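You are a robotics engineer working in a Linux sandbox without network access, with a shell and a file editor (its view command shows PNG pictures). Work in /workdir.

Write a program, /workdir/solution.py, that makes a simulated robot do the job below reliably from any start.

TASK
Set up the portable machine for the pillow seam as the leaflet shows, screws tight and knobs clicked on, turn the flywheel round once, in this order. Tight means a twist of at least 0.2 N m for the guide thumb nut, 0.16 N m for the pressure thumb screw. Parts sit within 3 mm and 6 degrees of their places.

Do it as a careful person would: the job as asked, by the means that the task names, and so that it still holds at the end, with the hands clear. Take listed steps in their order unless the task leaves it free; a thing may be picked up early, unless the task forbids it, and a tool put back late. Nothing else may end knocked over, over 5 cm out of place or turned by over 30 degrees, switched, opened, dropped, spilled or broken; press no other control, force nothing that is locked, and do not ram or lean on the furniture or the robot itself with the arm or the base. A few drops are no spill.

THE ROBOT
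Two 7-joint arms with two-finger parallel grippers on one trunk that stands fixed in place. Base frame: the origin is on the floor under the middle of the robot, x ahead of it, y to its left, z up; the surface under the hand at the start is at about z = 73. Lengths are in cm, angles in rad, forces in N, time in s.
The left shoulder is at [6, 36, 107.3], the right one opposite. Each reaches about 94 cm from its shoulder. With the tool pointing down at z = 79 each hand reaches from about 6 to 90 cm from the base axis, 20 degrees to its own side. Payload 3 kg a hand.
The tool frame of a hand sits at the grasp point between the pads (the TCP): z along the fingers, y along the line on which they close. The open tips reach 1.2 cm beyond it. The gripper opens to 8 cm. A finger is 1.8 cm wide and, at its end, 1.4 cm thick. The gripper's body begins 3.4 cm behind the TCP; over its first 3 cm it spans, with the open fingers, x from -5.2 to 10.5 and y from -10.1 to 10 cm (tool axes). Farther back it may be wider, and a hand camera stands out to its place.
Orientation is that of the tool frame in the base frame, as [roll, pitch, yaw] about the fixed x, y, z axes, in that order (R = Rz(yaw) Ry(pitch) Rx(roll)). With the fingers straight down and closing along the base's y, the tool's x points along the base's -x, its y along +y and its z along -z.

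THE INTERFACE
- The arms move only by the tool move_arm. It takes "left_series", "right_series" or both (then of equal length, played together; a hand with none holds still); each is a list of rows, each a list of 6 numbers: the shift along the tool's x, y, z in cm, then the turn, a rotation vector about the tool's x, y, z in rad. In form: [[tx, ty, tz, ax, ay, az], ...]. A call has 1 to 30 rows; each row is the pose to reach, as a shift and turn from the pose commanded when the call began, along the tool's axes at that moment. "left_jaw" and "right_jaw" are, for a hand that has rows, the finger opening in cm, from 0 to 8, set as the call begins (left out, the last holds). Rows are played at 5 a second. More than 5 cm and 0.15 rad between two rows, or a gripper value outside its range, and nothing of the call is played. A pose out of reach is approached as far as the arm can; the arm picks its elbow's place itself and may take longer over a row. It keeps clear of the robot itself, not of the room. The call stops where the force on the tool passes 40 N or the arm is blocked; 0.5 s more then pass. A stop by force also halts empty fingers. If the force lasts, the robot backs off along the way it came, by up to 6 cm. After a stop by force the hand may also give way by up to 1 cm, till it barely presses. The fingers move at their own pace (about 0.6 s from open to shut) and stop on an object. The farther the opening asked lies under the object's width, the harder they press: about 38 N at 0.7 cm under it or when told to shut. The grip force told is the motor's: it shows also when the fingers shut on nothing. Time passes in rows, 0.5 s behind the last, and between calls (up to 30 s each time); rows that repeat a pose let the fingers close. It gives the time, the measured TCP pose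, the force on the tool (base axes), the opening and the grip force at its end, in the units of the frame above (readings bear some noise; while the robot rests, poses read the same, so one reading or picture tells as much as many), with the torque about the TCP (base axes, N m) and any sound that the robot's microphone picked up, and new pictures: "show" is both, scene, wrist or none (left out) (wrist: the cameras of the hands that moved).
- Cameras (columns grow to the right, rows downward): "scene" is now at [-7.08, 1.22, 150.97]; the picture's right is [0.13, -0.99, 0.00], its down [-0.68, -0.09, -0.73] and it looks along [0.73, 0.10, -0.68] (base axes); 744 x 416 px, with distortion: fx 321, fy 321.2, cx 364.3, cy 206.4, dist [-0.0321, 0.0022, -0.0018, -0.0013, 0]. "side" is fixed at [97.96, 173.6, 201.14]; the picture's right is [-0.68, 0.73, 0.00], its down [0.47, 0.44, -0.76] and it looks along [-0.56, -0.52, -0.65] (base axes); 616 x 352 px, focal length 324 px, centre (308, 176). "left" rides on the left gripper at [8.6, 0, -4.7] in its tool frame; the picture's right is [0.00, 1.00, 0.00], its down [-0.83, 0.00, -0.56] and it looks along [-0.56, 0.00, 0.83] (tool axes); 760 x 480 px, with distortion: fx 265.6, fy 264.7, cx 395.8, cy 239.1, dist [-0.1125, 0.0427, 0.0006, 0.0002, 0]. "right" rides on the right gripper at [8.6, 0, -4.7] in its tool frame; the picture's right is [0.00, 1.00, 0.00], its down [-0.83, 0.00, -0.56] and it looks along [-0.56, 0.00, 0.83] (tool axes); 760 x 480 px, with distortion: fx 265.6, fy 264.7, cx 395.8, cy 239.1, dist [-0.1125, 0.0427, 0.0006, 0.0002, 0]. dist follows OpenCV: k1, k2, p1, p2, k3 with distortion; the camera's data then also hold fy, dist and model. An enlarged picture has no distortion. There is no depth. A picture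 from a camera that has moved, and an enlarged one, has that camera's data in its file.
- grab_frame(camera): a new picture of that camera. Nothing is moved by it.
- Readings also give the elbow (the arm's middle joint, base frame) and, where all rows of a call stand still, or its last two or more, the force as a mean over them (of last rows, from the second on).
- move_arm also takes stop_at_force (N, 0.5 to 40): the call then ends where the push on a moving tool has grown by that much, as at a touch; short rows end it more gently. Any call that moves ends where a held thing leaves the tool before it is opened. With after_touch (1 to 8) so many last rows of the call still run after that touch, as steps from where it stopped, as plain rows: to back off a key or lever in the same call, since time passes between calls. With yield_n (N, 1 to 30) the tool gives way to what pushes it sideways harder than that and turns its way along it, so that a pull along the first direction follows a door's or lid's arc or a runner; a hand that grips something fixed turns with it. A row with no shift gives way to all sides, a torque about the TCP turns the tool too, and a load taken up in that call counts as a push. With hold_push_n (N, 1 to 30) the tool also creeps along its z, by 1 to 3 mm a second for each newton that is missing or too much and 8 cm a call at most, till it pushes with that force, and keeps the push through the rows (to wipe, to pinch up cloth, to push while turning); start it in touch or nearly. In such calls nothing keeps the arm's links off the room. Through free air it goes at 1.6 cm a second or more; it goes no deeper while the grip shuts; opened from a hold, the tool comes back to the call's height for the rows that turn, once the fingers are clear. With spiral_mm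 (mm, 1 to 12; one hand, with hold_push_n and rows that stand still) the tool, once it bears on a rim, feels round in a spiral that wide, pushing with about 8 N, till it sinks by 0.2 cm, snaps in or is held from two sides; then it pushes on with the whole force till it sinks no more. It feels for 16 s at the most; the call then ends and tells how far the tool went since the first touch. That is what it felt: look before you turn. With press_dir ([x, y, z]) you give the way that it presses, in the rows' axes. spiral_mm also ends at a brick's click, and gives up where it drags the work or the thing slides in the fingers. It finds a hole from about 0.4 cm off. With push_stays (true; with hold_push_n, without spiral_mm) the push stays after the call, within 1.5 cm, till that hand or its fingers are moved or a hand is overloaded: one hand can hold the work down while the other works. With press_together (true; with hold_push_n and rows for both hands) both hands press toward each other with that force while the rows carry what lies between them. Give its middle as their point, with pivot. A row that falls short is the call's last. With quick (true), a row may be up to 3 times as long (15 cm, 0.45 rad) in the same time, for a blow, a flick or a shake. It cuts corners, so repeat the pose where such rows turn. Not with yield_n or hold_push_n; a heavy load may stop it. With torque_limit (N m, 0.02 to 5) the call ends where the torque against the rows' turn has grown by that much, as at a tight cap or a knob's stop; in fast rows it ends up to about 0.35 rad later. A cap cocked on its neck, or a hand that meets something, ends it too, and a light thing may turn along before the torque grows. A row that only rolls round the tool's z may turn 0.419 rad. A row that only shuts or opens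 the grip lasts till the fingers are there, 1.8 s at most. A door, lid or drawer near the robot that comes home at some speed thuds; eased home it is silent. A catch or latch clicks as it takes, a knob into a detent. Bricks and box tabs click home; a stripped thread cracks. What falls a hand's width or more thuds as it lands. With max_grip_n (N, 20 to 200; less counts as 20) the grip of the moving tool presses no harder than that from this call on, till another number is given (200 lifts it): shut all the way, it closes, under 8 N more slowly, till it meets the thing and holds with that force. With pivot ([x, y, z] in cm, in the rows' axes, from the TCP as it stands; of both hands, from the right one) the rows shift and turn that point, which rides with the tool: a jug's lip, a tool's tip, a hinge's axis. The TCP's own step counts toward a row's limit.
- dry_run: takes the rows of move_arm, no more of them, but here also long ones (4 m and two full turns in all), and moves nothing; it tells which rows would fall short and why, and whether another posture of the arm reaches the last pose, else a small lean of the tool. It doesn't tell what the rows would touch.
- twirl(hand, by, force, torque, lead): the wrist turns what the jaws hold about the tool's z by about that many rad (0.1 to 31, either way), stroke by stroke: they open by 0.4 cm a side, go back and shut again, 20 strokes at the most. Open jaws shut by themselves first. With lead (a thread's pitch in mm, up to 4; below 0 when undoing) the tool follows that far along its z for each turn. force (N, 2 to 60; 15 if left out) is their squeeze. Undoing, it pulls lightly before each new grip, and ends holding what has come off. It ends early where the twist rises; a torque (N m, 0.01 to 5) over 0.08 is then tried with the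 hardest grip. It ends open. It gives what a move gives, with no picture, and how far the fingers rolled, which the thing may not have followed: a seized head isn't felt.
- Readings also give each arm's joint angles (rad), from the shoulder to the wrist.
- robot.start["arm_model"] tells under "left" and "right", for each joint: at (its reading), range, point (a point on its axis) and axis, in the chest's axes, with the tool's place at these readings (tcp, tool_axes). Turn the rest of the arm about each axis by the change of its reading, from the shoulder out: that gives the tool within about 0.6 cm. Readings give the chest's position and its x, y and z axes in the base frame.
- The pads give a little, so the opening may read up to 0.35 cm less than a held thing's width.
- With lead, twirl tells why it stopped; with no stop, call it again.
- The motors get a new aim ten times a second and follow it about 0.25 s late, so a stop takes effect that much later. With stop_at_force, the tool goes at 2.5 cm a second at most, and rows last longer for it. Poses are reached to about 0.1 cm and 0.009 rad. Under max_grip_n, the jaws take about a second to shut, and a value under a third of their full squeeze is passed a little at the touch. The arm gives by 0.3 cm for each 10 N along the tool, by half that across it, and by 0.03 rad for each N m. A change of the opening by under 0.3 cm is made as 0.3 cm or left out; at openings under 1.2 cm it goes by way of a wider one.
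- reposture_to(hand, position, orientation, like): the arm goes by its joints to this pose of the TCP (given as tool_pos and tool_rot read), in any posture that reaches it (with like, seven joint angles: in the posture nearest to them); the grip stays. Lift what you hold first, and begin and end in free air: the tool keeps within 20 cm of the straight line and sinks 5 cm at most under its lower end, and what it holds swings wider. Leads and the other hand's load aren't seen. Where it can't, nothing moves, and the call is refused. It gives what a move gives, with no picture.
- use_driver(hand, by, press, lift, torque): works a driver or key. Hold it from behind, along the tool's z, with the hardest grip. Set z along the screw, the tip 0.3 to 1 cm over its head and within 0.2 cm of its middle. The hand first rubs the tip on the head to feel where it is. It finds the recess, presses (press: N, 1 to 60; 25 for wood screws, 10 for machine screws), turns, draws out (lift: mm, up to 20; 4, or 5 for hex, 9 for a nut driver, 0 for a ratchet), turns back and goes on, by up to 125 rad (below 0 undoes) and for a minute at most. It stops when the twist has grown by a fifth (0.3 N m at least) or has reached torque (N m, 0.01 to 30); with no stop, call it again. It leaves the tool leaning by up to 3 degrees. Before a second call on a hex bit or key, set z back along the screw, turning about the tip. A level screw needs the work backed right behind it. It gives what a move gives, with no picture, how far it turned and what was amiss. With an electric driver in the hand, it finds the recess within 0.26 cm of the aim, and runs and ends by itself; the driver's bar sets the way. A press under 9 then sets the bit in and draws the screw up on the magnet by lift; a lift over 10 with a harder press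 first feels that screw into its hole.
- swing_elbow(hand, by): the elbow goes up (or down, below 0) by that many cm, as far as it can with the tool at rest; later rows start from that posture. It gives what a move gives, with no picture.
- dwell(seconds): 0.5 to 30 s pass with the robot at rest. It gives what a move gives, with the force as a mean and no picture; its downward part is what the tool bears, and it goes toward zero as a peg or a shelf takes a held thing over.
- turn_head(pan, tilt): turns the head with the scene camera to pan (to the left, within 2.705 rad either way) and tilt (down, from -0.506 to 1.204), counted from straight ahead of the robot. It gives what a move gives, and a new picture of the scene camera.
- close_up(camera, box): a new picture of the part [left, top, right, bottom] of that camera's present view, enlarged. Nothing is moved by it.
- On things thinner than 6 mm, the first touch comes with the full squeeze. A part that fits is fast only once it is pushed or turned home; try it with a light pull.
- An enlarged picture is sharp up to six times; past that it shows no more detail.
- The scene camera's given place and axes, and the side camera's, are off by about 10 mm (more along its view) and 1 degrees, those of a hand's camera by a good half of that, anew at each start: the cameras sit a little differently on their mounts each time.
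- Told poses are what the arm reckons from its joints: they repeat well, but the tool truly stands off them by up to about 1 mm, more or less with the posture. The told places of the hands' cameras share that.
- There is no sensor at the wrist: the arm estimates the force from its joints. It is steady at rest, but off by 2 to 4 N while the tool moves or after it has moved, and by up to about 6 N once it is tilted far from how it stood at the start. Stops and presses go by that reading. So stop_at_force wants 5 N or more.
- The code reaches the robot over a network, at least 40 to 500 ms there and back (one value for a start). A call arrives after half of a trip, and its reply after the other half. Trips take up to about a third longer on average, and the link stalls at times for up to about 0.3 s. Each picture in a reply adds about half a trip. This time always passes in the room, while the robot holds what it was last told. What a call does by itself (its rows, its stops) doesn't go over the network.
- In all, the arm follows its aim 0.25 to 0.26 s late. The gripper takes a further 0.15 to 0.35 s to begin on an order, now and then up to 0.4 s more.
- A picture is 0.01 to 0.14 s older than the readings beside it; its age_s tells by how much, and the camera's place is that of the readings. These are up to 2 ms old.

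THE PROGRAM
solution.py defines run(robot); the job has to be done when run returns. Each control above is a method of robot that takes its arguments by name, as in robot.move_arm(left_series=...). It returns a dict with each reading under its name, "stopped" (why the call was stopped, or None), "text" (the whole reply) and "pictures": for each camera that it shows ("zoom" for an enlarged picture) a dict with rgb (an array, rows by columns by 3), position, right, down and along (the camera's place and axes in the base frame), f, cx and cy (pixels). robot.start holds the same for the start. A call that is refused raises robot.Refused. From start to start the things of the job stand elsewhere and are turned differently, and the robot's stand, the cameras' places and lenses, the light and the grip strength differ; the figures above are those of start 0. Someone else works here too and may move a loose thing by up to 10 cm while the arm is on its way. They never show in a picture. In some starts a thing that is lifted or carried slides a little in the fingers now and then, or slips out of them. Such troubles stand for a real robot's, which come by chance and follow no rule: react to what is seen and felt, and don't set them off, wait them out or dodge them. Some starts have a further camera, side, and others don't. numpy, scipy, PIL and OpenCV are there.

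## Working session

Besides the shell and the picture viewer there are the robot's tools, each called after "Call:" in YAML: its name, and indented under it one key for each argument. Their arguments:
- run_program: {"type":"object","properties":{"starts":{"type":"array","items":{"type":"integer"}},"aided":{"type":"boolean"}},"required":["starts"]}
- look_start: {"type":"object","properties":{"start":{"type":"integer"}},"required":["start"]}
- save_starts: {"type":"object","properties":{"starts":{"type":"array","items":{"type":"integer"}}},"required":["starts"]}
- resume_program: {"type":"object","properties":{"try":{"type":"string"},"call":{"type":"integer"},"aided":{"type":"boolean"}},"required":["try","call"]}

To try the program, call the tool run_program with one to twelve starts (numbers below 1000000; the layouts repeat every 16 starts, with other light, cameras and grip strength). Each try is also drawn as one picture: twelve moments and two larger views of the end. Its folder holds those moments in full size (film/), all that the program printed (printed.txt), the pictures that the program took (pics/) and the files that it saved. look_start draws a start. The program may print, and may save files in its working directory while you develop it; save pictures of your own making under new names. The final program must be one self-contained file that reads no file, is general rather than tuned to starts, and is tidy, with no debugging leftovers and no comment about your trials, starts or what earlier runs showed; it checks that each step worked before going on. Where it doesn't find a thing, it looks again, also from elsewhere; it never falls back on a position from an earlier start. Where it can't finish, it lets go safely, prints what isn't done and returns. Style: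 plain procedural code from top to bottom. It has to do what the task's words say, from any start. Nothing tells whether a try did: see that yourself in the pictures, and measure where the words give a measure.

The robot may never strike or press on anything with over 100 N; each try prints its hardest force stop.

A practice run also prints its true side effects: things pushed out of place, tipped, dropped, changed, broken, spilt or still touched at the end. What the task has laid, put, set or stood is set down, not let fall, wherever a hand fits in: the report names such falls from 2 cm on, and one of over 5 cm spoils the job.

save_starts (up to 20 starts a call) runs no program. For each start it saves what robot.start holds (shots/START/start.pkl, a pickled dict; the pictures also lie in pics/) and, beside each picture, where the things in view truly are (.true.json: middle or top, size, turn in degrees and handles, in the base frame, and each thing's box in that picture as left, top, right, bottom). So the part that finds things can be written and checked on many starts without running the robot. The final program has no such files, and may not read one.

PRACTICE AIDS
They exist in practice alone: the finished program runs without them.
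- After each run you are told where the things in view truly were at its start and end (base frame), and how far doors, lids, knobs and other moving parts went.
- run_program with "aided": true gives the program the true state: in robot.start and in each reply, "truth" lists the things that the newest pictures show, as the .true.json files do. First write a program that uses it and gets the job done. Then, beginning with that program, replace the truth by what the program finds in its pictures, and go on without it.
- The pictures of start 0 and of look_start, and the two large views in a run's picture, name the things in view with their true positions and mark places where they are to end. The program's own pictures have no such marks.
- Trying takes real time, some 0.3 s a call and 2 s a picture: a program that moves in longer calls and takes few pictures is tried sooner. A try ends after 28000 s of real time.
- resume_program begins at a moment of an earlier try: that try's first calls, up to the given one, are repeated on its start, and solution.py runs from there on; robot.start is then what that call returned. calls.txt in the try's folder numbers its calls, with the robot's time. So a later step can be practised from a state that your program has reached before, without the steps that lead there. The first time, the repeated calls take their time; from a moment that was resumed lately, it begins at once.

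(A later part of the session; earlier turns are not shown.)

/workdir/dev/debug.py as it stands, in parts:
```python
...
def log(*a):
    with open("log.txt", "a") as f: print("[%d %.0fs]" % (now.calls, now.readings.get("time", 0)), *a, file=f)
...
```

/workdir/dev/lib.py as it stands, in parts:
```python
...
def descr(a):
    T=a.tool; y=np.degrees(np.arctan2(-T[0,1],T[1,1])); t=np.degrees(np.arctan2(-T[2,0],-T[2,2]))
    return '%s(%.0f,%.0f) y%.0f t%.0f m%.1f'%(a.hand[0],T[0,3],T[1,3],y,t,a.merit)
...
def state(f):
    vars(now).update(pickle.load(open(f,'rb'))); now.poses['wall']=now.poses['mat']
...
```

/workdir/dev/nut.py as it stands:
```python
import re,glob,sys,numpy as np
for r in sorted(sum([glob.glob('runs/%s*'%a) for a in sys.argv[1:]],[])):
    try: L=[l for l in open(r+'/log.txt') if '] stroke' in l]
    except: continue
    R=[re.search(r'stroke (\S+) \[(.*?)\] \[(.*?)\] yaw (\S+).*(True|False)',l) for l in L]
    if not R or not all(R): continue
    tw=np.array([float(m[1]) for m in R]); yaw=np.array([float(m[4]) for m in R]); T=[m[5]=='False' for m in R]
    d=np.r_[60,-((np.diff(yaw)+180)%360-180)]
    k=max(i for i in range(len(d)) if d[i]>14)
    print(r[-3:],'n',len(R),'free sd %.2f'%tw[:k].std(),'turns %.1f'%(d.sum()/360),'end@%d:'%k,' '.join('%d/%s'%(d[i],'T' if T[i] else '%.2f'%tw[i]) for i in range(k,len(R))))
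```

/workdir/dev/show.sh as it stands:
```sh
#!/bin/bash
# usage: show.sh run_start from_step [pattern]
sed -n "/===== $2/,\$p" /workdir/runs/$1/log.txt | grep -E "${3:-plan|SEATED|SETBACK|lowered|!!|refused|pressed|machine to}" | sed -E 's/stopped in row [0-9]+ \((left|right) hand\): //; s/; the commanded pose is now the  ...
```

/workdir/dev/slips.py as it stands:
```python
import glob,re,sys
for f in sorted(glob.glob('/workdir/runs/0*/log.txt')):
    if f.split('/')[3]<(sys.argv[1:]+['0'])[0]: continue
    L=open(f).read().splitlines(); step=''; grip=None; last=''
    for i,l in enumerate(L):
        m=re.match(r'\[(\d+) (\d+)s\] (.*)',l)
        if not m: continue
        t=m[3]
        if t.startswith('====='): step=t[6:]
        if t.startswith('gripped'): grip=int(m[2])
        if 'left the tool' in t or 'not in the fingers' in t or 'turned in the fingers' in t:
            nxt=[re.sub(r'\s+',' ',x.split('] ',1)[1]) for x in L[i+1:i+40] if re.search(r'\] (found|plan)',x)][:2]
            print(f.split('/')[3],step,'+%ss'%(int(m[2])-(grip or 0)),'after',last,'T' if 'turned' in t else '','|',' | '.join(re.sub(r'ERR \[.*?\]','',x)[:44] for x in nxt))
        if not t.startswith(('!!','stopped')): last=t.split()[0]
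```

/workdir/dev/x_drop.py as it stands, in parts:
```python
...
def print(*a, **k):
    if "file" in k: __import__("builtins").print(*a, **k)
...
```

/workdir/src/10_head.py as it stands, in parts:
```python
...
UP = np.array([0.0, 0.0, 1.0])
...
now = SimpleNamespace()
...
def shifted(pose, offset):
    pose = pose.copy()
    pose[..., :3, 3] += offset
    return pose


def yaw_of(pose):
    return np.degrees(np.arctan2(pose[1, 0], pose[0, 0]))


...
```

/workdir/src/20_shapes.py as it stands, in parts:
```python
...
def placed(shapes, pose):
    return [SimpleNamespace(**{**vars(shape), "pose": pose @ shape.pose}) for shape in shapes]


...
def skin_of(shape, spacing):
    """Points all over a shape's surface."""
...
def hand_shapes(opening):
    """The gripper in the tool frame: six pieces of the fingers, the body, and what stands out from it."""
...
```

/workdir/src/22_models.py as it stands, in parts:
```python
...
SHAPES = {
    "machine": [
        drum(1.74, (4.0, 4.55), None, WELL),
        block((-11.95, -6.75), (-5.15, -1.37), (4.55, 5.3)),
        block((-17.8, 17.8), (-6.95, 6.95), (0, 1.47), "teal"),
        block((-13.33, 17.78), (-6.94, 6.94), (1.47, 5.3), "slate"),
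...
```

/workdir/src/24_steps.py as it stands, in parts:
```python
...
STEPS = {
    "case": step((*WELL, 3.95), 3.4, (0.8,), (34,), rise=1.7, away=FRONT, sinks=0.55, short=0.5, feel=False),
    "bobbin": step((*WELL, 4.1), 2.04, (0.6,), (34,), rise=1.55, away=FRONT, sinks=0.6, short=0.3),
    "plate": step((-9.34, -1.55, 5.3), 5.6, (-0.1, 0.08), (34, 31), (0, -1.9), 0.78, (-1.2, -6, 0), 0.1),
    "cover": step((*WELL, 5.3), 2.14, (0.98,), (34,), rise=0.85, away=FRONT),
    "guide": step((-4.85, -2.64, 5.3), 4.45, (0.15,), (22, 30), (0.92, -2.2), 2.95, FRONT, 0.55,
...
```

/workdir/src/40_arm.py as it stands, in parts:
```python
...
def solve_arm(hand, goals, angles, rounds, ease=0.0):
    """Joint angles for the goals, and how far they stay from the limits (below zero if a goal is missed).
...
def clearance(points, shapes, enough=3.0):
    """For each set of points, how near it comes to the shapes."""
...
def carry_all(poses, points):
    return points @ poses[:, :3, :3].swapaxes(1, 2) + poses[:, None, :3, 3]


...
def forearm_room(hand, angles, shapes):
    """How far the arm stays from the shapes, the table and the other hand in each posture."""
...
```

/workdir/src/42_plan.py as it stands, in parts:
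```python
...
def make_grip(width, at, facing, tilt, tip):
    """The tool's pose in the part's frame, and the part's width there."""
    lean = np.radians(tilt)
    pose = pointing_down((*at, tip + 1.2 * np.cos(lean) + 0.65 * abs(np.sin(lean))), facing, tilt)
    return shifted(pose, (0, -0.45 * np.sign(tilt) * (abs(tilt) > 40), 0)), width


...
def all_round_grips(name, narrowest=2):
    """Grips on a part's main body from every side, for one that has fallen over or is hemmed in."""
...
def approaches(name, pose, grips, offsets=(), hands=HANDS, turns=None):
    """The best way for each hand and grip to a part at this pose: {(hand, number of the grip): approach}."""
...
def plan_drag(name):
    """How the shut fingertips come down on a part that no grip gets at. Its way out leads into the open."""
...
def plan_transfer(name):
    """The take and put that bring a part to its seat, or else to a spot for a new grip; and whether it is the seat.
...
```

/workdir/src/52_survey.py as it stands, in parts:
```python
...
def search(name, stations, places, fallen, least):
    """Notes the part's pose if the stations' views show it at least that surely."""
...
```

```bash
cd /workdir && for s in 177 193 195 196; do echo == $s; W=170 dev/show.sh 049_start$s plate . | sed '/===== cover/,$d' | grep -E "plan|lowered|pressed|SEATED|SETBACK|MOVED|gripped|posture" | sed -E 's/^\[([0-9]+) [0-9]+s\]/\1/; s/\): it sank and bears again/SANK/' | tail -n +$([ $s = 177 ] && echo 12 || echo 1) | head -32; done
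```

```text
== 177
241 lowered [-0.03 -0.07 0.26] [1.6, -1.8, 1.2] ERR [0.09 -0.04 -0.01] tilt 0/0
254 lowered [0.11 0.16 0.38] [0.6, -1.3, 1.9] ERR [0.05 -0.14 0.02] tilt 0/0
255 pressed 8 [-0.08 -0.06 0.35] [0.3, 1.0, 1.3] SANK [' [-0.21, -0.27, -0.13]'] [0.05 -0.13 0.15] yaw 1 tilt 2
256 lowered [-0.08 -0.05 0.25] [0.1, -0.4, 0.9] ERR [0.07 -0.04 0.08] tilt 0/2
263 MOVED [1.6 -0.3 0. -5. 0.]
263 SETBACK the force on the tool changed by as much as was asked
263 SETBACK there is no room to set the plate down
263 SETBACK there is no room to set the plate down
264 lowered [64.5 9. 8.03] [0.8, -2.0, 1.4] ERR [-0. -0.1 -0.2] tilt 0/3
356 plan plate r(63,10) y-24 t34 m3.3 r(66,8) y-25 t34 m0.4 True
369 gripped 5.54 5.6
373 posture [1.24 0.81 -0.55 1.62 -0.31 0.65 1.54] [1.26 0.81 -0.57 1.63 -0.28 0.64 1.53]
384 lowered [0.03 0.02 0.04] [0.5, -3.2, 3.0] ERR [0.01 -0.1 -0.02] tilt 0/1
389 SEATED plate 0.85 [-0.03 0.03 -0. 0.11 -0.14 -0.66] true [-0.1 0.02 -0.15] yaw -1 tilt 0
== 193
178 plan plate r(64,24) y-0 t31 m4.1 r(64,8) y-20 t31 m2.9 True
191 gripped 5.53 5.6
195 posture [1.33 0.78 -0.62 1.73 -0.18 0.57 1.4] [1.28 0.75 -0.56 1.73 -0.26 0.57 1.45]
206 lowered [0.01 0.04 0.09] [-0.7, -3.9, 5.4] ERR [-0.05 0.01 0.04] tilt 0/0
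211 SEATED plate 0.89 [0.01 0.02 -0.02 0.03 -0.02 -0.29] true [-0.11 0.03 -0.15] yaw -1 tilt 0
== 195
181 plan plate l(54,43) y-0 t31 m3.6 l(63,25) y11 t31 m1.7 True
193 gripped 5.53 5.6
197 posture [0.86 0.43 -0.44 2.17 2.34 -0.21 -1.71] [1.12 0.39 -0.86 2.61 -0.06 -0.2 0.62]
205 lowered [0.04 -0.04 0.26] [-0.8, 0.1, 0.8] ERR [0.06 -0.01 0.05] tilt 0/1
206 pressed 8 [0.02 0.05 0.37] [1.4, -0.8, 0.9] : it sank and bears again, ['ch: [-0.03, 0.1, 0.01]'] [-0.12 0.03 0.15] yaw 0 tilt 0
207 lowered [0.02 0.06 0.27] [0.9, -0.2, 1.5] ERR [0.05 -0.01 0.07] tilt 0/0
220 lowered [0.14 0.08 0.28] [0.0, -0.1, 0.0] ERR [0.06 -0.02 0.06] tilt 0/1
221 MOVED [0.3 0.2 0. 0. 0.]
221 pressed 8 [0.69 0.31 0.38] [-12.0, -3.1, 10.8] ['uch: [0.53, 0.28, 0.0]'] [-0.04 0.16 0.15] yaw -1 tilt 2
223 lowered [0.71 0.35 0.27] [-1.2, -1.6, 1.7] ERR [0.13 -0.05 0.06] tilt 0/2
236 lowered [-0.15 -0.03 0.41] [-0.2, -1.4, 2.2] ERR [0.06 -0.02 0.02] tilt 0/0
237 pressed 8 [0.13 0.04 0.34] [0.6, -1.3, 2.1] : it sank and bears again, ['h: [0.28, 0.04, -0.15]'] [-0.03 -0.1 0.25] yaw 0 tilt 1
238 lowered [0.12 0.03 0.24] [0.3, -1.4, 1.9] ERR [0.13 -0.05 -0.04] tilt 0/1
251 lowered [0.04 0.21 0.35] [-1.7, -1.3, 0.3] ERR [0.15 -0.06 -0.05] tilt 0/0
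252 pressed 8 [0.25 0.12 0.35] [2.0, -0.9, 9.2] [': [0.18, -0.04, -0.15]'] [-0.13 -0.09 0.15] yaw -1 tilt 2
254 lowered [0.22 0.13 0.24] [-1.1, -1.1, 2.6] ERR [0.13 -0.04 0.04] tilt 0/2
266 lowered [0.05 -0.07 0.28] [-0.2, -0.1, 1.8] ERR [0.03 0.03 -0.13] tilt 0/1
267 pressed 8 [-0.26 -0.45 0.33] [-1.9, -0.3, 8.7] [': [-0.32, -0.26, 0.01]'] [0.3 -0.21 0.35] yaw -5 tilt 2
269 lowered [-0.27 -0.45 0.23] [0.4, -0.5, 1.3] ERR [0.01 -0.05 -0.17] tilt 0/2
276 SETBACK the force on the tool changed by as much as was asked
277 MOVED [1.7 0.5 0. -6. 0.]
279 posture [1.36 0.69 -0.98 2.45 1.83 0.99 -2.47] [-0.73 0.75 0.98 2.58 0.46 -0.07 -1.81]
282 lowered [-0.03 0.03 -0.15] [0.9, -0.9, -0.2] ERR [-0.03 -0.07 -0.3] tilt 0/4
301 plan plate l(49,17) y-81 t31 m4.5 l(63,26) y10 t31 m-1.9 True
313 gripped 5.49 5.6
317 posture [0.92 0.36 -0.48 2.51 0.95 -0.2 -0.31] [1.08 0.37 -0.83 2.6 -0.06 -0.2 0.59]
319 SETBACK ('the machine is not where it was', 'machine')
321 posture [-0.81 0.86 0.8 2.48 -1.06 0.02 -0.55] [-0.68 0.73 0.93 2.57 0.4 -0.07 -1.72]
324 lowered [-0.11 -0.08 0.01] [0.4, -0.4, 0.1] ERR [-0.11 -0.08 -0.03] tilt 0/0
415 plan plate l(49,17) y-81 t31 m4.6 l(66,27) y3 t31 m-2.0 True
427 gripped 5.49 5.6
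431 posture [0.69 0.41 -0.31 2.24 1.75 -0.13 -1.3] [2.5 -0.39 -2.47 2.31 -1.74 0.23 1.66]
== 196
164 plan plate l(59,38) y-0 t31 m3.7 l(66,22) y-20 t31 m1.7 True
176 gripped 5.5 5.6
180 posture [0.6 0.36 -0.25 2.26 1.7 0.07 -1.64] [-0.18 0.35 0.39 2.49 0.15 -0.21 -0.35]
191 lowered [0. 0.05 0.28] [0.5, -0.5, -0.9] ERR [0.02 -0.11 0.15] tilt 0/0
192 pressed 8 [0.14 -0.06 0.37] [-1.5, -1.0, -1.0] : it sank and bears again, ['ch: [0.15, -0.07, 0.0]'] [-0.07 -0.07 0.15] yaw 0 tilt 1
193 lowered [0.1 -0.02 0.28] [-0.7, 0.8, -1.5] ERR [0.03 -0.18 0.14] tilt 0/0
206 lowered [0.2 -0.07 0.73] [-3.4, 2.1, -2.4] ERR [0. -0.16 0.12] tilt 1/0
207 pressed 8 [0.04 0.01 0.36] [-2.0, -0.5, -1.4] : it sank and bears again, [': [-0.09, 0.18, -0.18]'] [0.02 -0.03 0.15] yaw 0 tilt 2
208 lowered [0.05 -0. 0.25] [0.3, -0.4, -1.7] ERR [0.06 -0.09 0.15] tilt 0/2
221 lowered [-0.12 0.11 0.48] [-0.1, 0.3, -1.0] ERR [0.08 -0.13 0.17] tilt 0/0
222 pressed 8 [0.11 -0. 0.39] [-0.7, 0.5, -0.5] : it sank and bears again, [': [0.19, -0.11, -0.18]'] [-0.11 0.03 0.15] yaw 0 tilt 0
223 lowered [0.1 0. 0.29] [0.0, 0.6, -1.0] ERR [0.1 -0.14 0.18] tilt 0/0
235 lowered [0.13 0.01 0.3] [-0.7, -1.4, -0.9] ERR [0.05 -0.15 0.19] tilt 0/1
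236 pressed 8 [-0.04 -0.08 0.38] [-0.2, 0.9, 0.4] : it sank and bears again, ['h: [-0.15, -0.07, 0.0]'] [0.05 -0.13 0.15] yaw 0 tilt 0
237 lowered [-0.04 -0.08 0.28] [0.3, 0.7, 0.1] ERR [0.08 -0.14 0.17] tilt 0/0
250 lowered [0.03 -0.09 0.28] [0.1, -0.8, -0.1] ERR [0.05 -0.13 0.17] tilt 0/1
251 pressed 8 [0.07 -0.06 0.39] [0.5, -0.7, -1.1] : it sank and bears again, ['uch: [0.03, 0.03, 0.0]'] [0.05 -0.13 0.15] yaw 0 tilt 1
252 lowered [0.07 -0.07 0.29] [0.3, -0.9, -1.4] ERR [0.09 -0.12 0.18] tilt 0/1
265 lowered [0.3 -0.07 0.29] [-1.1, -0.4, 0.8] ERR [0.05 -0.16 0.16] tilt 0/1
266 pressed 8 [0.19 -0.06 0.41] [-1.4, -0.6, -1.2] : it sank and bears again, ['ch: [-0.11, 0.02, 0.0]'] [0.01 -0.1 0.15] yaw 0 tilt 1
267 lowered [0.17 -0.05 0.31] [-0.5, -0.7, -1.2] ERR [0.02 -0.14 0.18] tilt 0/1
269 SETBACK the plate does not go home
271 posture [0.81 0.46 -0.38 2.35 2.66 0.2 -2.49] [0.15 0.54 0.16 2.69 0.05 -0.58 -0.15]
274 lowered [-0.03 -0.03 -0.22] [-0.3, -1.0, -0.3] ERR [0.07 -0.13 0.14] tilt 0/0
293 plan plate l(50,22) y-21 t31 m4.1 l(66,22) y-20 t31 m-1.8 True
305 gripped 5.47 5.6
309 posture [0.95 0.42 -0.63 2.27 1.68 0.21 -1.55] [-0.19 0.35 0.4 2.48 0.14 -0.2 -0.35]
320 lowered [0.11 -0.05 -0.03] [0.1, -1.0, 2.0] ERR [0.14 -0.13 0.05] tilt 0/0
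325 SEATED plate 0.89 [-0.05 0.03 0.01 -0.01 -0.08 -0.] true [-0.08 -0.14 -0.15] yaw 0 tilt 0
```

```bash
cd /workdir && cat src/30_camera.py | sed -n 1,60p; cat dev/calls.sh; dev/calls.sh 049_start190 283 286 | cut -c1-250; ls runs/049_start190 | grep -E "k28|state"
```

```text
# ---------------------------------------------------------------- cameras

def make_view(picture, hand, opening):
    """A picture without distortion, with the told pose of its camera."""
    lens = np.array([[picture["f"], 0, picture["cx"]],
                     [0, picture.get("fy", picture["f"]), picture["cy"]], [0, 0, 1]])
    image = picture["rgb"]
    if "dist" in picture:
        image = cv2.undistort(image, lens, np.array(picture["dist"]))
    told = frame(picture["position"])
    told[:3, :3] = Rotation.from_matrix(np.c_[picture["right"], picture["down"], picture["along"]]).as_matrix()
    return SimpleNamespace(image=image, lens=lens, told=told, hand=hand, opening=opening, load=[])


def camera_of(view):
    return view.told @ now.mount_error[view.hand]


def project(view, points):
    seen = carry(view.lens @ inverse(camera_of(view))[:3], points)
    return seen[..., :2] / np.maximum(seen[..., 2:], 1e-3)


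def sample(image, pixels):
    """Image values at an array of pixel places; zero outside the image."""
    flat = np.clip(pixels, -9, 9999).reshape(-1, 2).astype(np.float32)
    table = np.resize(flat, (len(flat) // 1000 + 1, 1000, 2))
    values = cv2.remap(image, table, None, cv2.INTER_LINEAR).reshape((-1,) + image.shape[2:])
    return values[:len(flat)].reshape(pixels.shape[:-1] + image.shape[2:])


def matched_rays(stations):
    """Pairs of rays to the same spot. A station is a list of views from one place."""
    sift, features, pairs = cv2.SIFT_create(1200, contrastThreshold=0.02), [], []
    for views in stations:
        rays, looks = [], []
        for view in views:
            spots, look = sift.detectAndCompute(cv2.cvtColor(view.image, cv2.COLOR_RGB2GRAY), None)
            if spots:
                pixels = np.array([(spot.pt[0] - 0.25, spot.pt[1] - 0.25, 1) for spot in spots])
                rays.append(unit(pixels @ np.linalg.inv(view.lens).T))
                looks.append(look)
        features.append((views[0].told, np.vstack(rays), np.vstack(looks)))
    for (told_a, rays_a, looks_a), (told_b, rays_b, looks_b) in combinations(features, 2):
        found = [best for best, second in cv2.BFMatcher().knnMatch(looks_a, looks_b, k=2)
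                 if best.distance < 0.75 * second.distance]
        a, b = rays_a[[m.queryIdx for m in found]], rays_b[[m.trainIdx for m in found]]
        moving = length(a - b) > 0.01
        pairs.append((told_a, told_b, a[moving], b[moving]))
    return pairs


def meet_rays(pairs, mount_error):
    """By what angle each pair of rays misses each other, and where they come closest."""
    misses, spots = [], []
    for told_a, told_b, a, b in pairs:
        first, second = told_a @ mount_error, told_b @ mount_error
        a, b, base = a @ first[:3, :3].T, b @ second[:3, :3].T, second[:3, 3] - first[:3, 3]
        across = np.cross(a, b)
        far_a, far_b = (np.sum(np.cross(base, ray) * across, 1) / length(across) ** 2 for ray in (b, a))
#!/bin/bash
# usage: calls.sh run from to [regex]
awk -v a=$2 -v b=$3 '{n=substr($1,2)+0} n>=a && n<=b' /workdir/runs/$1/log.txt | grep -E "${4:-.}" | sed -E 's/stopped in row [0-9]+ \((left|right) hand\): //; s/; the commanded pose is now the measured one//; s/  +/ /g; s/\[ /[/g; s/ \]/]/g' | cut -c1-${W:-150}
[284 532s] seen 0.73 [-0. 0. -0.] ERR [0.11 0.07 -0.03] tilt 0/0
[285 536s] stopped row 2 (left hand): the force on the tool changed [-0.6, 0.2, -0.4] short by [0.11 -0.12 -0.85]
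[285 536s] SETBACK the force on the tool changed by as much as was asked
k282_073_guide.jpg
k284_074_guide.jpg
state_bobbin.pkl
state_case.pkl
state_cover.pkl
state_guide.pkl
state_machine.pkl
state_plate.pkl
state_survey.pkl
```

```bash
cd /workdir && cat > /tmp/pl.py <<'E'
import glob,re,numpy as np
for d in sorted(sum([glob.glob('/workdir/runs/%s_*'%r) for r in '041,044,048,049'.split(',')],[])):
    T={int(l[1:l.index(']')]):l for l in open(d+'/trace.txt')}
    t=open(d+'/log.txt').read()
    if '===== plate' not in t: continue
    L=t.split('===== plate')[1].split('=====')[0].splitlines(); out=''; lined=False
    for l in L:
        if not l: continue
        n=int(l[1:l.index(' ')])
        m=re.search(r'plan plate .* ([lr])\S+ \S+ t(\d+) m\S+ True',l)
        if m: out+=' | %s%s'%m.groups(); lined=False
        if 'gripped' in l:
            v=re.findall(r'\[([^\[\]]*)\]',T[n+1]); out+=' g'
            g=re.findall(r'\[([^\[\]]*)\]',T[n-1])
        if '] machine 0' in l: lined=True; mz=float(re.search(r'ERR \[(.*?)\]',l).group(1).split()[2])
        if lined and 'lowered' in l:
            v=re.findall(r'\[([^\[\]]*)\]',T[n]); tz=float(v[2].split()[2]); pz=float(v[3].split()[2])
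            st='*' if any(x.startswith('[%d '%n) and 'stopped' in x for x in L) else ''
            out+=' %.2f/%.1f%s'%(tz-mz-78.4,pz+.15,st)
    print(d[-12:],out[:170])
E
python3 /tmp/pl.py; grep -n "def hand_shapes" -A22 src/*.py | cut -d- -f3- | cut -c1-170
```

```text
041_start144  g | l31 | l31 g 1.38/0.1
041_start145  | r31 g g | l31 | l31 g 1.50/0.1
041_start148  | l31 g 1.35/0.1
041_start151  | l31 g 1.45/0.4*
041_start152  | l31 g 1.36/0.2
041_start153  | l31 g 1.43/0.3*
041_start154  | r31 g 1.40/0.3*
041_start155  | l31 g 1.31/0.1
041_start156  g
041_start157  | r31 g 1.41/0.2*
041_start158  | l31 g 1.34/0.2* 1.35/0.2* 1.63/0.5* 1.34/0.2*
041_start159  | l31 g 1.44/0.3*
044_start164  | l31 g 1.35/0.2
044_start165  | l31 g 1.35/0.2
044_start167  | l31 g 1.19/0.1
044_start168  | l31 g 1.41/0.3 1.39/0.3* 1.56/0.5* 1.38/0.3*
044_start169  | l31 g 1.38/0.3*
044_start170  | r31 g 1.43/0.3*
044_start171  | l31 g 1.35/0.2
044_start172  g | l31 g 1.42/0.1
044_start173  | r31 g 1.45/0.3* 1.44/0.3* 1.65/0.5* 1.53/0.5* 1.45/0.4*
048_start148  | l31 g 1.45/0.3*
048_start154  | r31 g 1.39/0.2
048_start167  | l31 g 1.39/0.3
048_start172  g | l31 g 1.42/0.1
048_start175  | l31 g 1.37/0.3*
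048_start177  | r31 g 1.46/0.4* 1.47/0.4* 1.46/0.4* 1.46/0.5* 2.45/1.2* g -3.78/-5.1 | r31 g 1.70/0.2* 1.46/0.1
049_start177  | r31 g 1.46/0.3* 1.45/0.3* 1.53/0.4* 1.46/0.4* 1.59/0.5* 1.45/0.4* 1.59/0.5* 1.46/0.3* 1.13/0.1* | r34 g 1.46/0.2*
049_start186  | r31 g 1.42/0.3
049_start187  | l31 g 1.38/0.3
049_start188  g | l31 g 1.45/0.1
049_start189  | r31 g 1.42/0.3*
049_start190  | l31 g 1.48/0.3* 1.47/0.3* 1.45/0.3* 1.44/0.3* 1.61/0.5* 1.43/0.3*
049_start191  | l31 g 1.40/0.3
049_start192  g | l31 g 1.41/0.1
049_start193  | r31 g 1.40/0.2
049_start194  | r31 g 1.34/0.2
049_start195  | l31 g 1.44/0.3* 1.46/0.3* 1.47/0.3* 1.45/0.3* 1.61/0.5* 1.44/0.4* 1.60/0.5* 1.48/0.3* 1.51/0.5* 1.46/0.5* -3.23/-4.2 | l31 g -3.74/-5.1* | l31 g 1.46/0.1
049_start196  | l31 g 1.50/0.3* 1.49/0.3* 1.91/0.8* 1.48/0.3* 1.66/0.5* 1.48/0.3* 1.49/0.3* 1.46/0.3* 1.46/0.3* 1.46/0.3* 1.49/0.3* 1.50/0.3* -3.46/-4.6 | l31 g 1.46/0.1
src/20_shapes.py:107:def hand_shapes(opening):
    """The gripper in the tool frame: six pieces of the fingers, the body, and what stands out from it."""
    gap = opening / 2
    finger = [block((-0.9, 0.9), (gap, gap + 1.45), (-0.6, 1.2), "black"),
              block((-1.0, 1.0), (gap + 0.1, gap + 2.1), (-1.6, -0.6), "white"),
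              block((-1.05, 1.05), (gap + 0.6, gap + 2.7), (-3.4, -1.6), "white")]
    return finger + placed(finger, frame(yaw=180)) + [
        block((-2.1, 2.1), (-10.4, 10.4), (-11, -3.4), "white"),
        block((-5.25, 3.2), (-2.2, 2.2), (-11, -4.6), "black"),
        block((3.2, 10.6), (-1.6, 1.6), (-9.5, -5.0), "black"),
        block((-2.5, 2.5), (-9, 9), (-14.5, -11), "white"),
        drum(4.5, (-17, -11), "white")]
```

```bash
cd /workdir && cat > /tmp/pl.py <<'E'
import glob,re,numpy as np
for d in sorted(sum([glob.glob('/workdir/runs/%s_*'%r) for r in '035,041,043,044,048,049'.split(',')],[])):
    t=open(d+'/log.txt').read()
    if '===== plate' not in t: continue
    S=t.split('===== plate')[1].split('=====')[0]
    out=[]
    for k,part in enumerate(S.split('plan plate')[1:]):
        if 'True' not in part.split('\n')[0]: continue
        h=part.split('lowered')[0]
        tl=re.findall(r'in hand.*tilt (\S+)',h); low=re.findall(r'lowered \[(.*?)\]',part)
        if low: out.append('%s %s gap %s n%d'%('re' if k else 'first',','.join(tl),low[0].split()[2],len(low)))
    if any(o.startswith('re') or re.search(r'/[2-9]',o) for o in out): print(d[-12:],out)
E
python3 /tmp/pl.py; python3 dev/slips.py 2>&1 | tail -15 | cut -c1-150
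```

```text
035_start128 ['re 0/0,0/0,0/0,0/0 gap -0.03 n1']
035_start131 ['re 0/0,0/0,0/0,0/0 gap -0.02 n1']
035_start132 ['re 0/0,0/0,0/0,0/0 gap -0.08 n1']
035_start135 ['re 1/1,0/0,0/1,0/0 gap -0.13 n1']
041_start144 ['re 0/0,0/0,0/0,0/0 gap -0.06 n1']
041_start145 ['re 0/0,0/0,0/0,0/0 gap -0.02 n1']
041_start148 ['first 0/0,0/0,0/0,2/2 gap 0.03 n1']
041_start158 ['first 0/0,1/4,0/3,1/3 gap 0.22 n4']
043_start160 ['re 5/5,0/1,0/1,0/1 gap 0.02 n1']
043_start161 ['re 1/1,0/0,0/0,0/0 gap -0.05 n1']
043_start162 ['re 0/0,0/0,0/0,0/0 gap -0.07 n1']
044_start172 ['re 0/0,0/0,0/1,0/1 gap -0.1 n1']
044_start173 ['first 0/0,1/0,0/1,1/2 gap 0.25 n5']
048_start172 ['re 0/0,1/0,0/1,0/1 gap -0.05 n1']
048_start177 ['first 0/0,0/0,0/0,0/0 gap 0.29 n5', 're 0/0,1/4,0/3,0/2 gap 0.32 n2']
049_start177 ['first 0/0,1/0,0/0,0/0 gap 0.26 n9', 're 1/0,0/0,0/1,0/0 gap 0.04 n1']
049_start188 ['re 0/0,0/0,1/1,0/0 gap -0.07 n1']
049_start192 ['re 0/0,0/0,0/0,0/0 gap -0.09 n1']
049_start195 ['first 1/0,0/1,0/1,0/1 gap 0.26 n11', 're 1/1,0/0,0/0 gap 0.01 n1', 're 1/0,0/0,0/1,0/1 gap -0.08 n1']
049_start196 ['first 1/1,0/0,0/1,0/1 gap 0.28 n13', 're 0/0,0/1,0/1,0/1 gap -0.03 n1']
048_start148 nut +2s after gripped  | found nut 0.88  tilt 15/0 | plan nut l(57,47) y-26 t14 m6.8 l(49,27) y-1
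048_start148 nut +4s after route  | found nut 0.79  tilt 0/0 | plan nut l(56,41) y5 t28 m7.3 l(64,17) y-10 
048_start148 nut +4s after route  | found nut 0.79  tilt 0/0 | plan nut l(56,41) y5 t28 m7.3 l(64,17) y-10 
048_start154 guide +4s after route  | found guide 0.72  tilt 0/0 | plan guide r(49,12) y56 t30 m5.0 r(60,7) y-1
048_start154 guide +4s after route  | found guide 0.72  tilt 0/0 | plan guide r(49,12) y56 t30 m5.0 r(60,7) y-1
049_start193 width knob +26s after in T | found width knob 0.95  tilt 0/0 | plan width knob l(52,9) y-15 t0 m7.9 l(65,-2
049_start193 tension knob +14s after route  | found tension knob 0.89  tilt 90/90 | plan up tension knob l(69,38) y4 t30 m5.9 l(
049_start193 tension knob +14s after route  | found tension knob 0.89  tilt 90/90 | plan up tension knob l(69,38) y4 t30 m5.9 l(
049_start193 screw +2s after gripped  | found screw 0.71  tilt 0/0 | plan screw l(52,9) y1 t-0 m7.6 l(70,9) y-20 
049_start193 screw +2s after gripped  | found screw 0.71  tilt 0/0 | plan screw l(52,9) y1 t-0 m7.6 l(70,9) y-20 
049_start194 felt +55s after in T | found felt 0.87  tilt 0/0 | plan felt r(49,-3) y-165 t-35 m6.6 r(67,-6) 
049_start196 spare bobbin +5s after route  | found spare bobbin 0.93  tilt 0/0 | plan spare bobbin r(53,-19) y105 t-0 m7.8 r(
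049_start196 spare bobbin +5s after route  | found spare bobbin 0.93  tilt 0/0 | plan spare bobbin r(53,-19) y105 t-0 m7.8 r(
049_start196 felt +5s after route  | found felt 0.65  tilt 0/180 | found felt 0.64  tilt 0/180
049_start196 felt +5s after route  | found felt 0.65  tilt 0/180 | found felt 0.64  tilt 0/180
```

```bash
cd /workdir && cat > /tmp/g.py <<'E'
exec(open('/workdir/dev/lib.py').read())
state('runs/049_start190/state_guide.pkl')
take,put,direct=plan_transfer('guide'); print(descr(take),descr(put))
T=shifted(take.tool,1.35*UP)
print({k:(v[:3,3].round(1),round(yaw_of(v))) for k,v in now.poses.items() if k in('machine','leaflet','basket','wide tray','guide','extension','mat')})
print(T.round(2))
for n in now.poses:
    if n=='guide': continue
    sh=[s for s in placed(SHAPES[n],now.poses[n]) if s.colour]
    r=[clearance(carry_all(T[None],skin_of(s,0.5)),sh,9.)[0] for s in hand_shapes(take.opening)]
    a=solve_arm('left',T[None],take.posture[None],20)[0]
    if min(r)<3 or forearm_room('left',a,sh)[0]<3: print(n,np.round(r,1),forearm_room('left',a,sh))
for ts in ((0,15,30,-20),(22,-30,40)):
  way=STEPS['guide']
  holds = list(filter(None, [(way.width, way.at, way.facing, way.tips[-1]), way.other]))
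  G=[(make_grip(w,at,f+fl,t,tip),(w,fl,t)) for w,at,f,tip in holds for t in ts for fl in (0,180)]
  A=approaches('guide',now.poses['guide'],[g for g,_ in G]); print([(G[k[1]][1],descr(a)) for k,a in A.items()])
A=approaches('guide',now.poses['guide'],all_round_grips('guide',1)); print([(a.width,descr(a)) for a in A.values()])
print(descr(plan_drag('guide')),plan_drag('guide').offsets)
E
python3 /tmp/g.py
```

```text
l(76,38) y120 t-30 m3.4 l(48,7) y-134 t-30 m7.3
{'mat': (array([62.5, 27.5, 72.9]), 0), 'wide tray': (array([57.2, 47.8, 72.9]), 7), 'basket': (array([76.6, 72.2, 72.9]), -1), 'leaflet': (array([ 79.6, -18.3,  73. ]), 3), 'extension': (array([63. , 54.2, 73.6]), 96), 'guide': (array([78.1, 36.4, 73. ]), -150), 'machine': (array([66. , 18. , 72.9]), -89)}
[[ 0.43 -0.87  0.25 76.21]
 [-0.75 -0.5  -0.43 37.8 ]
 [ 0.5   0.   -0.87 75.85]
 [ 0.    0.    0.    1.  ]]
mat [1.4 2.9 3.8 1.4 2.9 3.8 4.8 4.3 8.8 9.  9. ] [4.5]
wide tray [2.8 2.8 3.2 4.7 4.7 5.3 3.6 3.  8.3 9.  9. ] [4.5]
machine [0.  1.6 2.4 6.6 7.  7.8 2.  6.1 6.7 5.8 8.2] [2.372]
plate [6.3 5.7 5.3 9.  9.  9.  2.6 8.3 9.  9.  9. ] [4.5]
[]
[((4.45, 180, -30), 'l(76,38) y120 t-30 m3.0')]
[(np.float64(2.72), 'l(76,38) y-150 t20 m3.4'), (np.float64(2.72), 'l(76,38) y30 t-20 m3.1'), (np.float64(4.45), 'l(76,38) y120 t-30 m2.3')]
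l(78,37) y-80 t20 m6.4 (array([0. , 0. , 0.7]), array([ 5.638, -2.052,  0.7  ]))
```

View /workdir/runs/049_start190/film.png

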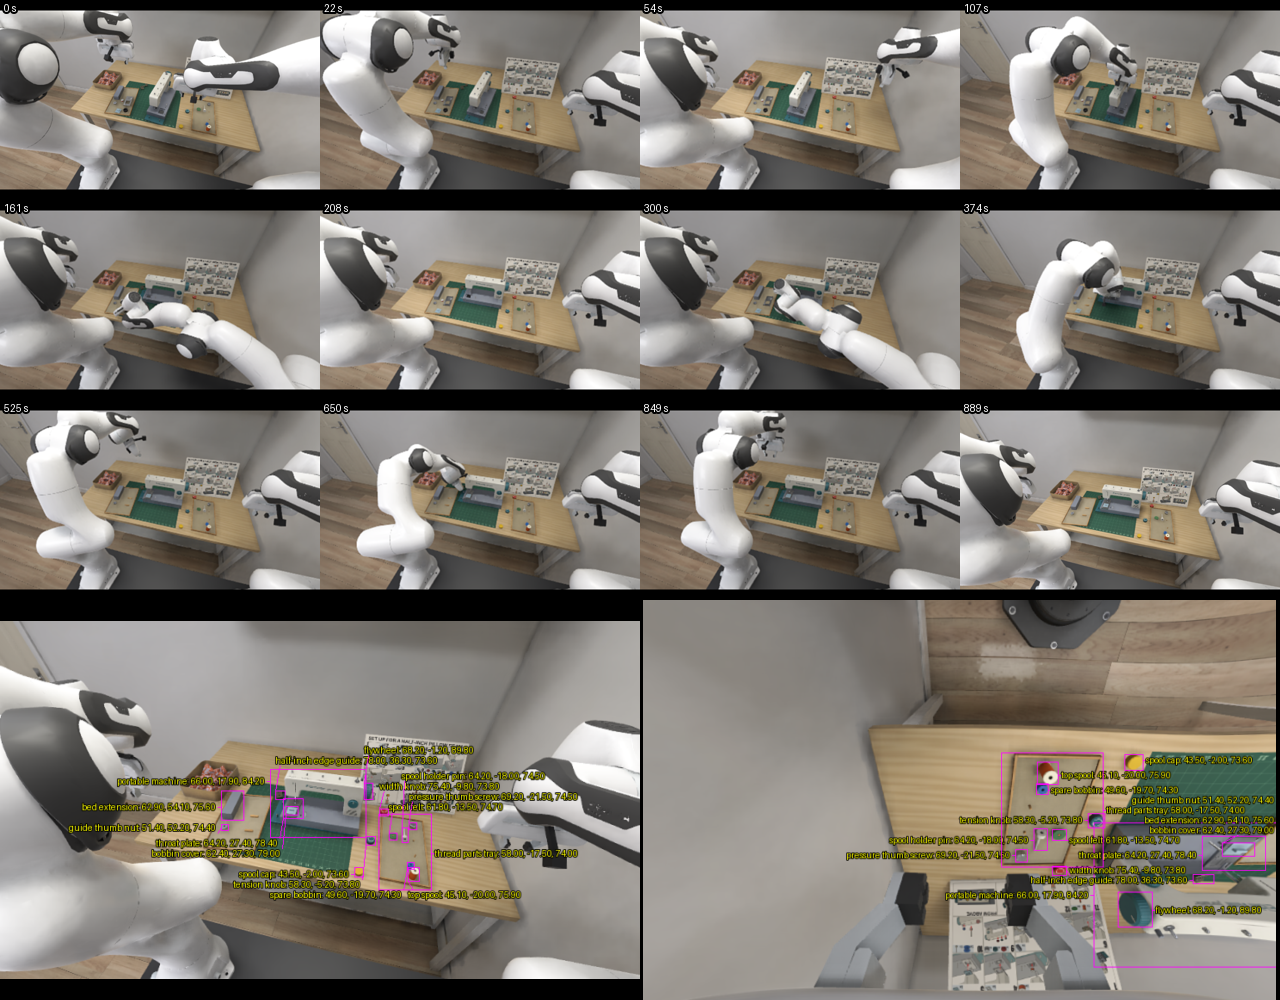

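```bash
cd /workdir && grep -n -B3 -A3 -E "stopped.*(40|passed|limit)|!! stop" runs/049_start186/log.txt | grep -v stroke | grep -iE "stopped|!! stop|=====" | grep -v "torque\|changed" | cut -c1-200 | head; echo; W=170 dev/show.sh 049_start194 "spare bobbin" . | sed '/===== pin/,$d' | head -36; echo; W=170 dev/show.sh 049_start194 felt . | sed '/SETBACK/q' | tail -22
```

```text
383:[761 1586s] stopped row 4 (right hand): the force on the tool passed  [-1.1, -1.1, 0.2] short by [-0.12  0.06 -0.38]

[674 1553s] ===== spare bobbin
[675 1556s] plan spare bobbin r(46,-40) y-0 t0 m5.7 r(67,-12) y-44 t0 m7.6 True
[678 1563s] seen 0.95 [-0.02 -0.01 0.06] ERR [-0.09 -0.1 0.13] tilt 0/0
[680 1568s] seen 0.83 [0.08 0. -0.17] ERR [-0.01 -0.09 -0.04] tilt 0/0
[682 1571s] seen 0.76 [-0.03 0. 0.05] ERR [-0.04 -0.09 0.01] tilt 0/0
[687 1585s] gripped 2.4 2.04
[688 1587s] SETBACK the fingers missed the spare bobbin
[706 1604s] found spare bobbin 0.94 ERR [-0.05 -0.13 0.02] tilt 0/0
[706 1604s] plan spare bobbin r(46,-39) y-180 t0 m1.5 r(67,-12) y-44 t0 m7.6 True
[709 1614s] seen 0.96 [0.01 0.02 0.08] ERR [-0.03 -0.11 0.11] tilt 0/0
[711 1619s] seen 0.83 [-0.01 -0. -0.02] ERR [-0.04 -0.12 0.09] tilt 0/0
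[713 1622s] seen 0.84 [-0.04 -0. -0.06] ERR [-0.08 -0.12 0.02] tilt 0/0
[718 1636s] gripped 2.4 2.04
[719 1638s] SETBACK the fingers missed the spare bobbin
[737 1659s] found spare bobbin 0.94 ERR [-0.13 -0.13 0.05] tilt 0/0
[737 1659s] plan spare bobbin r(46,-39) y0 t0 m-1.4 r(67,-12) y-44 t0 m7.6 True
[740 1670s] seen 0.96 [-0.03 0.03 0.06] ERR [-0.16 -0.11 0.11] tilt 0/0
[742 1674s] seen 0.83 [0.05 0.01 -0.1] ERR [-0.11 -0.09 0.01] tilt 0/0
[744 1678s] seen 0.78 [-0.03 0. 0.04] ERR [-0.14 -0.09 0.05] tilt 0/0
[748 1685s] stopped row 6 (right hand): the force on the tool changed [2.7, -2.3, 1.9] short by [0. -0.01 -0.38]
[750 1688s] gripped 1.87 2.04
[752 1690s] in hand 0.90 0.90 [-0. 0.03 -0.27] ERR [-0.09 -0.06 0.05] tilt 1/1
[752 1690s] route (array([5.98, 27.7]), 18)
[754 1697s] posture [0.28 0.38 0.1 1.72 -0.05 1.04 1.17] [0.37 0.37 0. 1.73 -0.01 1.04 1.14]
[756 1700s] in hand 0.91 0.88 [-0. 0.01 -0.01] ERR [-0.06 -0.16 0.08] tilt 1/1
[756 1700s] machine 0.64 [0.08 0.01 -0.04 -0. -0. 0.12] ERR [-0.23 -0.14 0.15] yaw -0.5
[758 1704s] in hand 0.89 0.85 [-0. 0. -0.] ERR [-0.09 -0.14 0.03] tilt 1/1
[758 1704s] machine 0.68 [-0.02 0.07 -0.08 -0.01 -0.01 0.12] ERR [-0.16 -0.12 0.07] yaw -0.4
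[760 1706s] in hand 0.90 0.88 [-0. -0. -0.01] ERR [-0.06 -0.09 0.09] tilt 1/1
[760 1706s] machine 0.70 [-0.01 0.02 -0.03 -0.01 -0.01 0.04] ERR [-0.14 -0.11 0.04] yaw -0.3
[762 1710s] in hand 0.91 0.91 [-0. 0. 0.] ERR [-0.08 -0.12 0.04] tilt 1/1
[762 1710s] machine 0.71 [-0. 0.01 -0.01 -0.01 -0.01 0.01] ERR [-0.13 -0.11 0.03] yaw -0.3
[767 1720s] lowered [-0.05 0.04 0.05] [2.2, 1.5, 3.9] ERR [-0.17 -0.08 0.05] tilt 1/1
[772 1726s] machine 0.66 [-0.01 -0. 0.02 -0.01 0. 0.04] ERR [-0.13 -0.1 0.06] yaw -0.3
[772 1726s] SEATED spare bobbin 0.90 [0.03 0.01 0.03 1.04 -0.81 -0.] true [-0.03 -0.11 0.03] yaw 188 tilt 0

[893 2006s] pin 0.70 [-0.04 -0.05 -0.21 -0.7 0.2 -0.] ERR [0.28 -0.28 -0.25] tilt 1/6
[895 2010s] in hand 0.82 0.81 [0. -0. -0.19] ERR [-0.03 -0.09 -0.04] tilt 1/1
[895 2010s] machine 0.84 [0. 0. 0. 0. 0.03 -0.01] ERR [-0.1 -0.09 0.1] yaw -0.3
[895 2010s] pin 0.72 [-0.04 -0.04 -0.15 -0.56 0.02 -0.] ERR [0.28 -0.28 -0.18] tilt 1/6
[900 2018s] stopped row 6 (right hand): the force on the tool changed [0.0, -2.9, -0.5] short by [-0.03 -0.06 -4.95]
[900 2018s] lowered [0.01 0.1 5.69] [0.0, -2.9, -0.5] ERR [-0. -0.12 -0.07] tilt 1/1
[904 2024s] in hand 0.83 0.74 [0. -0. 0.61] ERR [0.01 -0.17 -0.12] tilt 1/1
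[904 2024s] machine 0.91 [0.01 -0.02 -0.01 0. 0.01 -0.02] ERR [-0.12 -0.1 0.09] yaw -0.3
[904 2024s] pin 0.70 [-0.04 -0.04 -0.13 -0.54 -0.24 0.] ERR [0.26 -0.28 -0.17] tilt 1/6
[906 2026s] in hand 0.87 0.85 [0. -0. 0.3] ERR [-0.04 -0.12 -0.05] tilt 1/1
[906 2026s] machine 0.87 [-0. 0.01 -0. -0. 0.01 -0.01] ERR [-0.11 -0.1 0.09] yaw -0.3
[906 2026s] pin 0.69 [-0.04 -0.05 -0.19 -0.73 -0.33 0.] ERR [0.27 -0.27 -0.23] tilt 1/6
[908 2030s] in hand 0.84 0.83 [0. -0.01 0.04] ERR [0.01 -0.11 -0.11] tilt 0/1
[908 2030s] machine 0.87 [0. 0.01 0. 0.01 0.02 0.13] ERR [-0.1 -0.1 0.09] yaw -0.2
[908 2030s] pin 0.71 [-0.04 -0.06 -0.15 -0.66 -0.32 0.] ERR [0.27 -0.27 -0.19] tilt 1/6
[913 2040s] stopped row 6 (right hand): the force on the tool changed [-0.2, -2.8, 0.2] short by [-0.07 -0.08 -4.88]
[913 2040s] lowered [0.26 -0. 5.62] [-0.2, -2.8, 0.2] ERR [-0.06 -0.13 -0.06] tilt 1/20
[917 2045s] in hand 0.32 0.50 [0.03 -0.06 -0.12] ERR [0.01 -0.09 -0.03] tilt 1/20
[917 2045s] machine 0.92 [-0.02 -0.01 0.01 0. 0.01 -0.09] ERR [-0.11 -0.08 0.1] yaw -0.3
[917 2045s] pin 0.71 [-0.05 -0.04 -0.13 -0.33 0.4 -0.] ERR [0.27 -0.29 -0.16] tilt 1/6
[919 2047s] in hand 0.45 0.53 [0.04 -0.07 -0.1] ERR [0.01 -0.19 0.04] tilt 1/20
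[919 2047s] SETBACK the felt has turned in the fingers
```

```bash
cd /workdir && for s in 177 193; do W=170 dev/show.sh 049_start$s guide . | sed '/SETBACK/q' | head -8; done; python3 dev/nut.py 049 | cut -c1-200; grep -h FINAL runs/049_*/log.txt | python3 -c "
import sys,re,numpy as np
for l in sys.stdin:
    P=re.findall(r'([a-z ]+) \[(.*?)\] yaw (\S+) tilt (\d+)',l)
    print(' '.join('%s(%s y%s t%s)'%(n.strip(),' '.join(v.split()),y,t) for n,v,y,t in P if np.hypot(*map(float,v.split()[:2]))>0.19 or int(t)>2)[:200])"; grep -c SHIFT runs/049_*/log.txt | tr '\n' ' ' | sed 's/runs.049_start//g; s/.log.txt//g'
```

```text
[448 828s] ===== guide
[449 832s] plan guide l(62,52) y-46 t22 m7.4 l(63,3) y-25 t22 m4.5 True
[453 841s] seen 0.79 [0.06 -0.06 -0.11] ERR [-0.04 -0.06 -0.08] tilt 0/0
[454 846s] SHIFT guide [2.1 -5.5 0.] since 453 move_arm hands 9 91
[455 846s] seen 0.15 [-0.04 0.04 0.08] ERR [-2.18 5.48 0.02] tilt 0/0
[455 846s] SETBACK the guide is not where it was
[268 579s] ===== guide
[269 584s] plan guide l(62,52) y-46 t22 m7.4 l(61,3) y-20 t22 m4.4 True
[271 591s] swing off [-1.098, 0.042, 0.745, 2.087, 0.415, 0.906, -1.396] [-1.27 0.05 0.91 2.09 0.4 0.9 -1.39] None
[273 594s] seen 0.74 [0.1 0.06 -0.11] ERR [0.1 -0.14 -0.07] tilt 0/0
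[274 599s] SHIFT guide [5.1 4.1 0.] since 273 move_arm hands 9 101
[275 599s] seen 0.09 [0. -0. -0.01] ERR [-5. -4.24 -0.07] tilt 0/0
[275 599s] SETBACK the guide is not where it was
177 n 57 free sd 0.02 turns 6.0 end@35: 47/0.04 6/0.25 1/0.18 0/0.19 1/0.14 0/0.03 0/-0.06 1/0.20 0/0.15 0/0.08 1/-0.05 0/0.09 -1/0.03 0/T 1/0.07 0/T 0/-0.04 0/T 0/0.00 1/-0.12 0/0.18 0/T
186 n 44 free sd 0.04 turns 6.0 end@36: 24/0.06 1/0.15 1/0.12 1/-0.02 0/T 0/T 0/T 1/T
187 n 41 free sd 0.06 turns 6.0 end@37: 19/0.39 0/T 0/T 0/T
188 n 45 free sd 0.05 turns 6.0 end@40: 32/T 1/0.38 1/-0.03 1/0.30 0/T
189 n 50 free sd 0.04 turns 6.0 end@46: 19/T 2/T 0/0.28 1/0.26
191 n 46 free sd 0.08 turns 6.0 end@35: 58/0.28 8/-0.13 1/0.21 1/0.04 0/T 1/0.25 0/-0.20 1/0.20 1/0.29 0/0.13 1/T
192 n 55 free sd 0.06 turns 6.0 end@38: 21/-0.12 7/T 0/0.03 1/0.02 0/0.02 1/0.19 0/0.00 1/0.13 0/T 0/T 0/0.14 1/0.11 0/-0.08 0/0.10 1/0.18 0/0.12 0/T
193 n 51 free sd 0.03 turns 6.0 end@36: 31/0.33 0/-0.07 0/0.03 1/T 0/-0.08 1/-0.14 0/0.03 0/-0.03 1/0.06 0/0.17 1/T 0/0.11 0/0.14 0/T 0/T
194 n 45 free sd 0.05 turns 6.0 end@40: 29/0.12 10/0.26 1/T 1/0.25 0/0.31
195 n 53 free sd 0.05 turns 6.0 end@36: 58/0.17 7/T 1/0.00 0/0.10 1/0.10 0/0.09 1/0.06 0/-0.03 0/0.14 1/0.09 0/0.08 0/0.10 1/T 0/T 0/0.17 1/0.09 0/T
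196 n 46 free sd 0.06 turns 6.0 end@40: 31/0.22 5/T 2/T 2/T 3/0.19 0/T
extension(-0.14 0.16 -0.09 y0 t0)
bobbin(-0.22 -0.03 -0.08 y252 t0) guide(-0.25 -0.1 -0.11 y2 t0)
case(-0.16 -0.14 -0.12 y129 t0) bobbin(-0.28 -0.21 -0.08 y-63 t0) extension(-0.17 -0.12 -0.09 y0 t0)
guide(-0.27 -0.08 -0.11 y4 t0) cap(-0.07 -0.21 0. y-29 t1)
bobbin(-0.22 0.08 -0.08 y-23 t0) spool(0.04 -0.2 -0.02 y206 t0)
plate(-0.19 -0.08 -0.15 y0 t0) cover(-0.11 -0.18 -0.09 y180 t0) guide(-13.34 14.96 -5.31 y-60 t0) nut(-31.27 -9.16 -6.1 y6 t0) extension(-20.65 -2.47 -0.79 y6 t0) width knob(25.96 7.02 -20.5 y250 t0) 
case(-0.2 0.02 -0.12 y-60 t0) bobbin(-0.3 0.03 -0.08 y-73 t0) guide(-0.25 -0.01 -0.11 y0 t0)

bobbin(-0.21 -0.01 -0.08 y51 t0)
case(-0.17 -0.11 -0.12 y-60 t0) bobbin(-0.27 -0.11 -0.08 y79 t0) guide(-0.35 -0.08 -0.11 y2 t0) felt(-0.04 -0.19 -0.04 y144 t1) cap(-0.04 -0.19 0. y58 t1)
bobbin(-0.27 -0.01 -0.08 y211 t0) guide(-0.31 -0.12 -0.11 y3 t0)
case(-0.22 -0.03 -0.12 y-60 t0) bobbin(-0.25 0.07 -0.08 y192 t0) guide(-0.32 -0.09 -0.11 y4 t0) felt(-0.11 -0.02 -0.04 y176 t180)
177:3 186:0 187:0 188:0 189:0 190:0 191:0 192:1 193:1 194:0 195:3 196:0 
```

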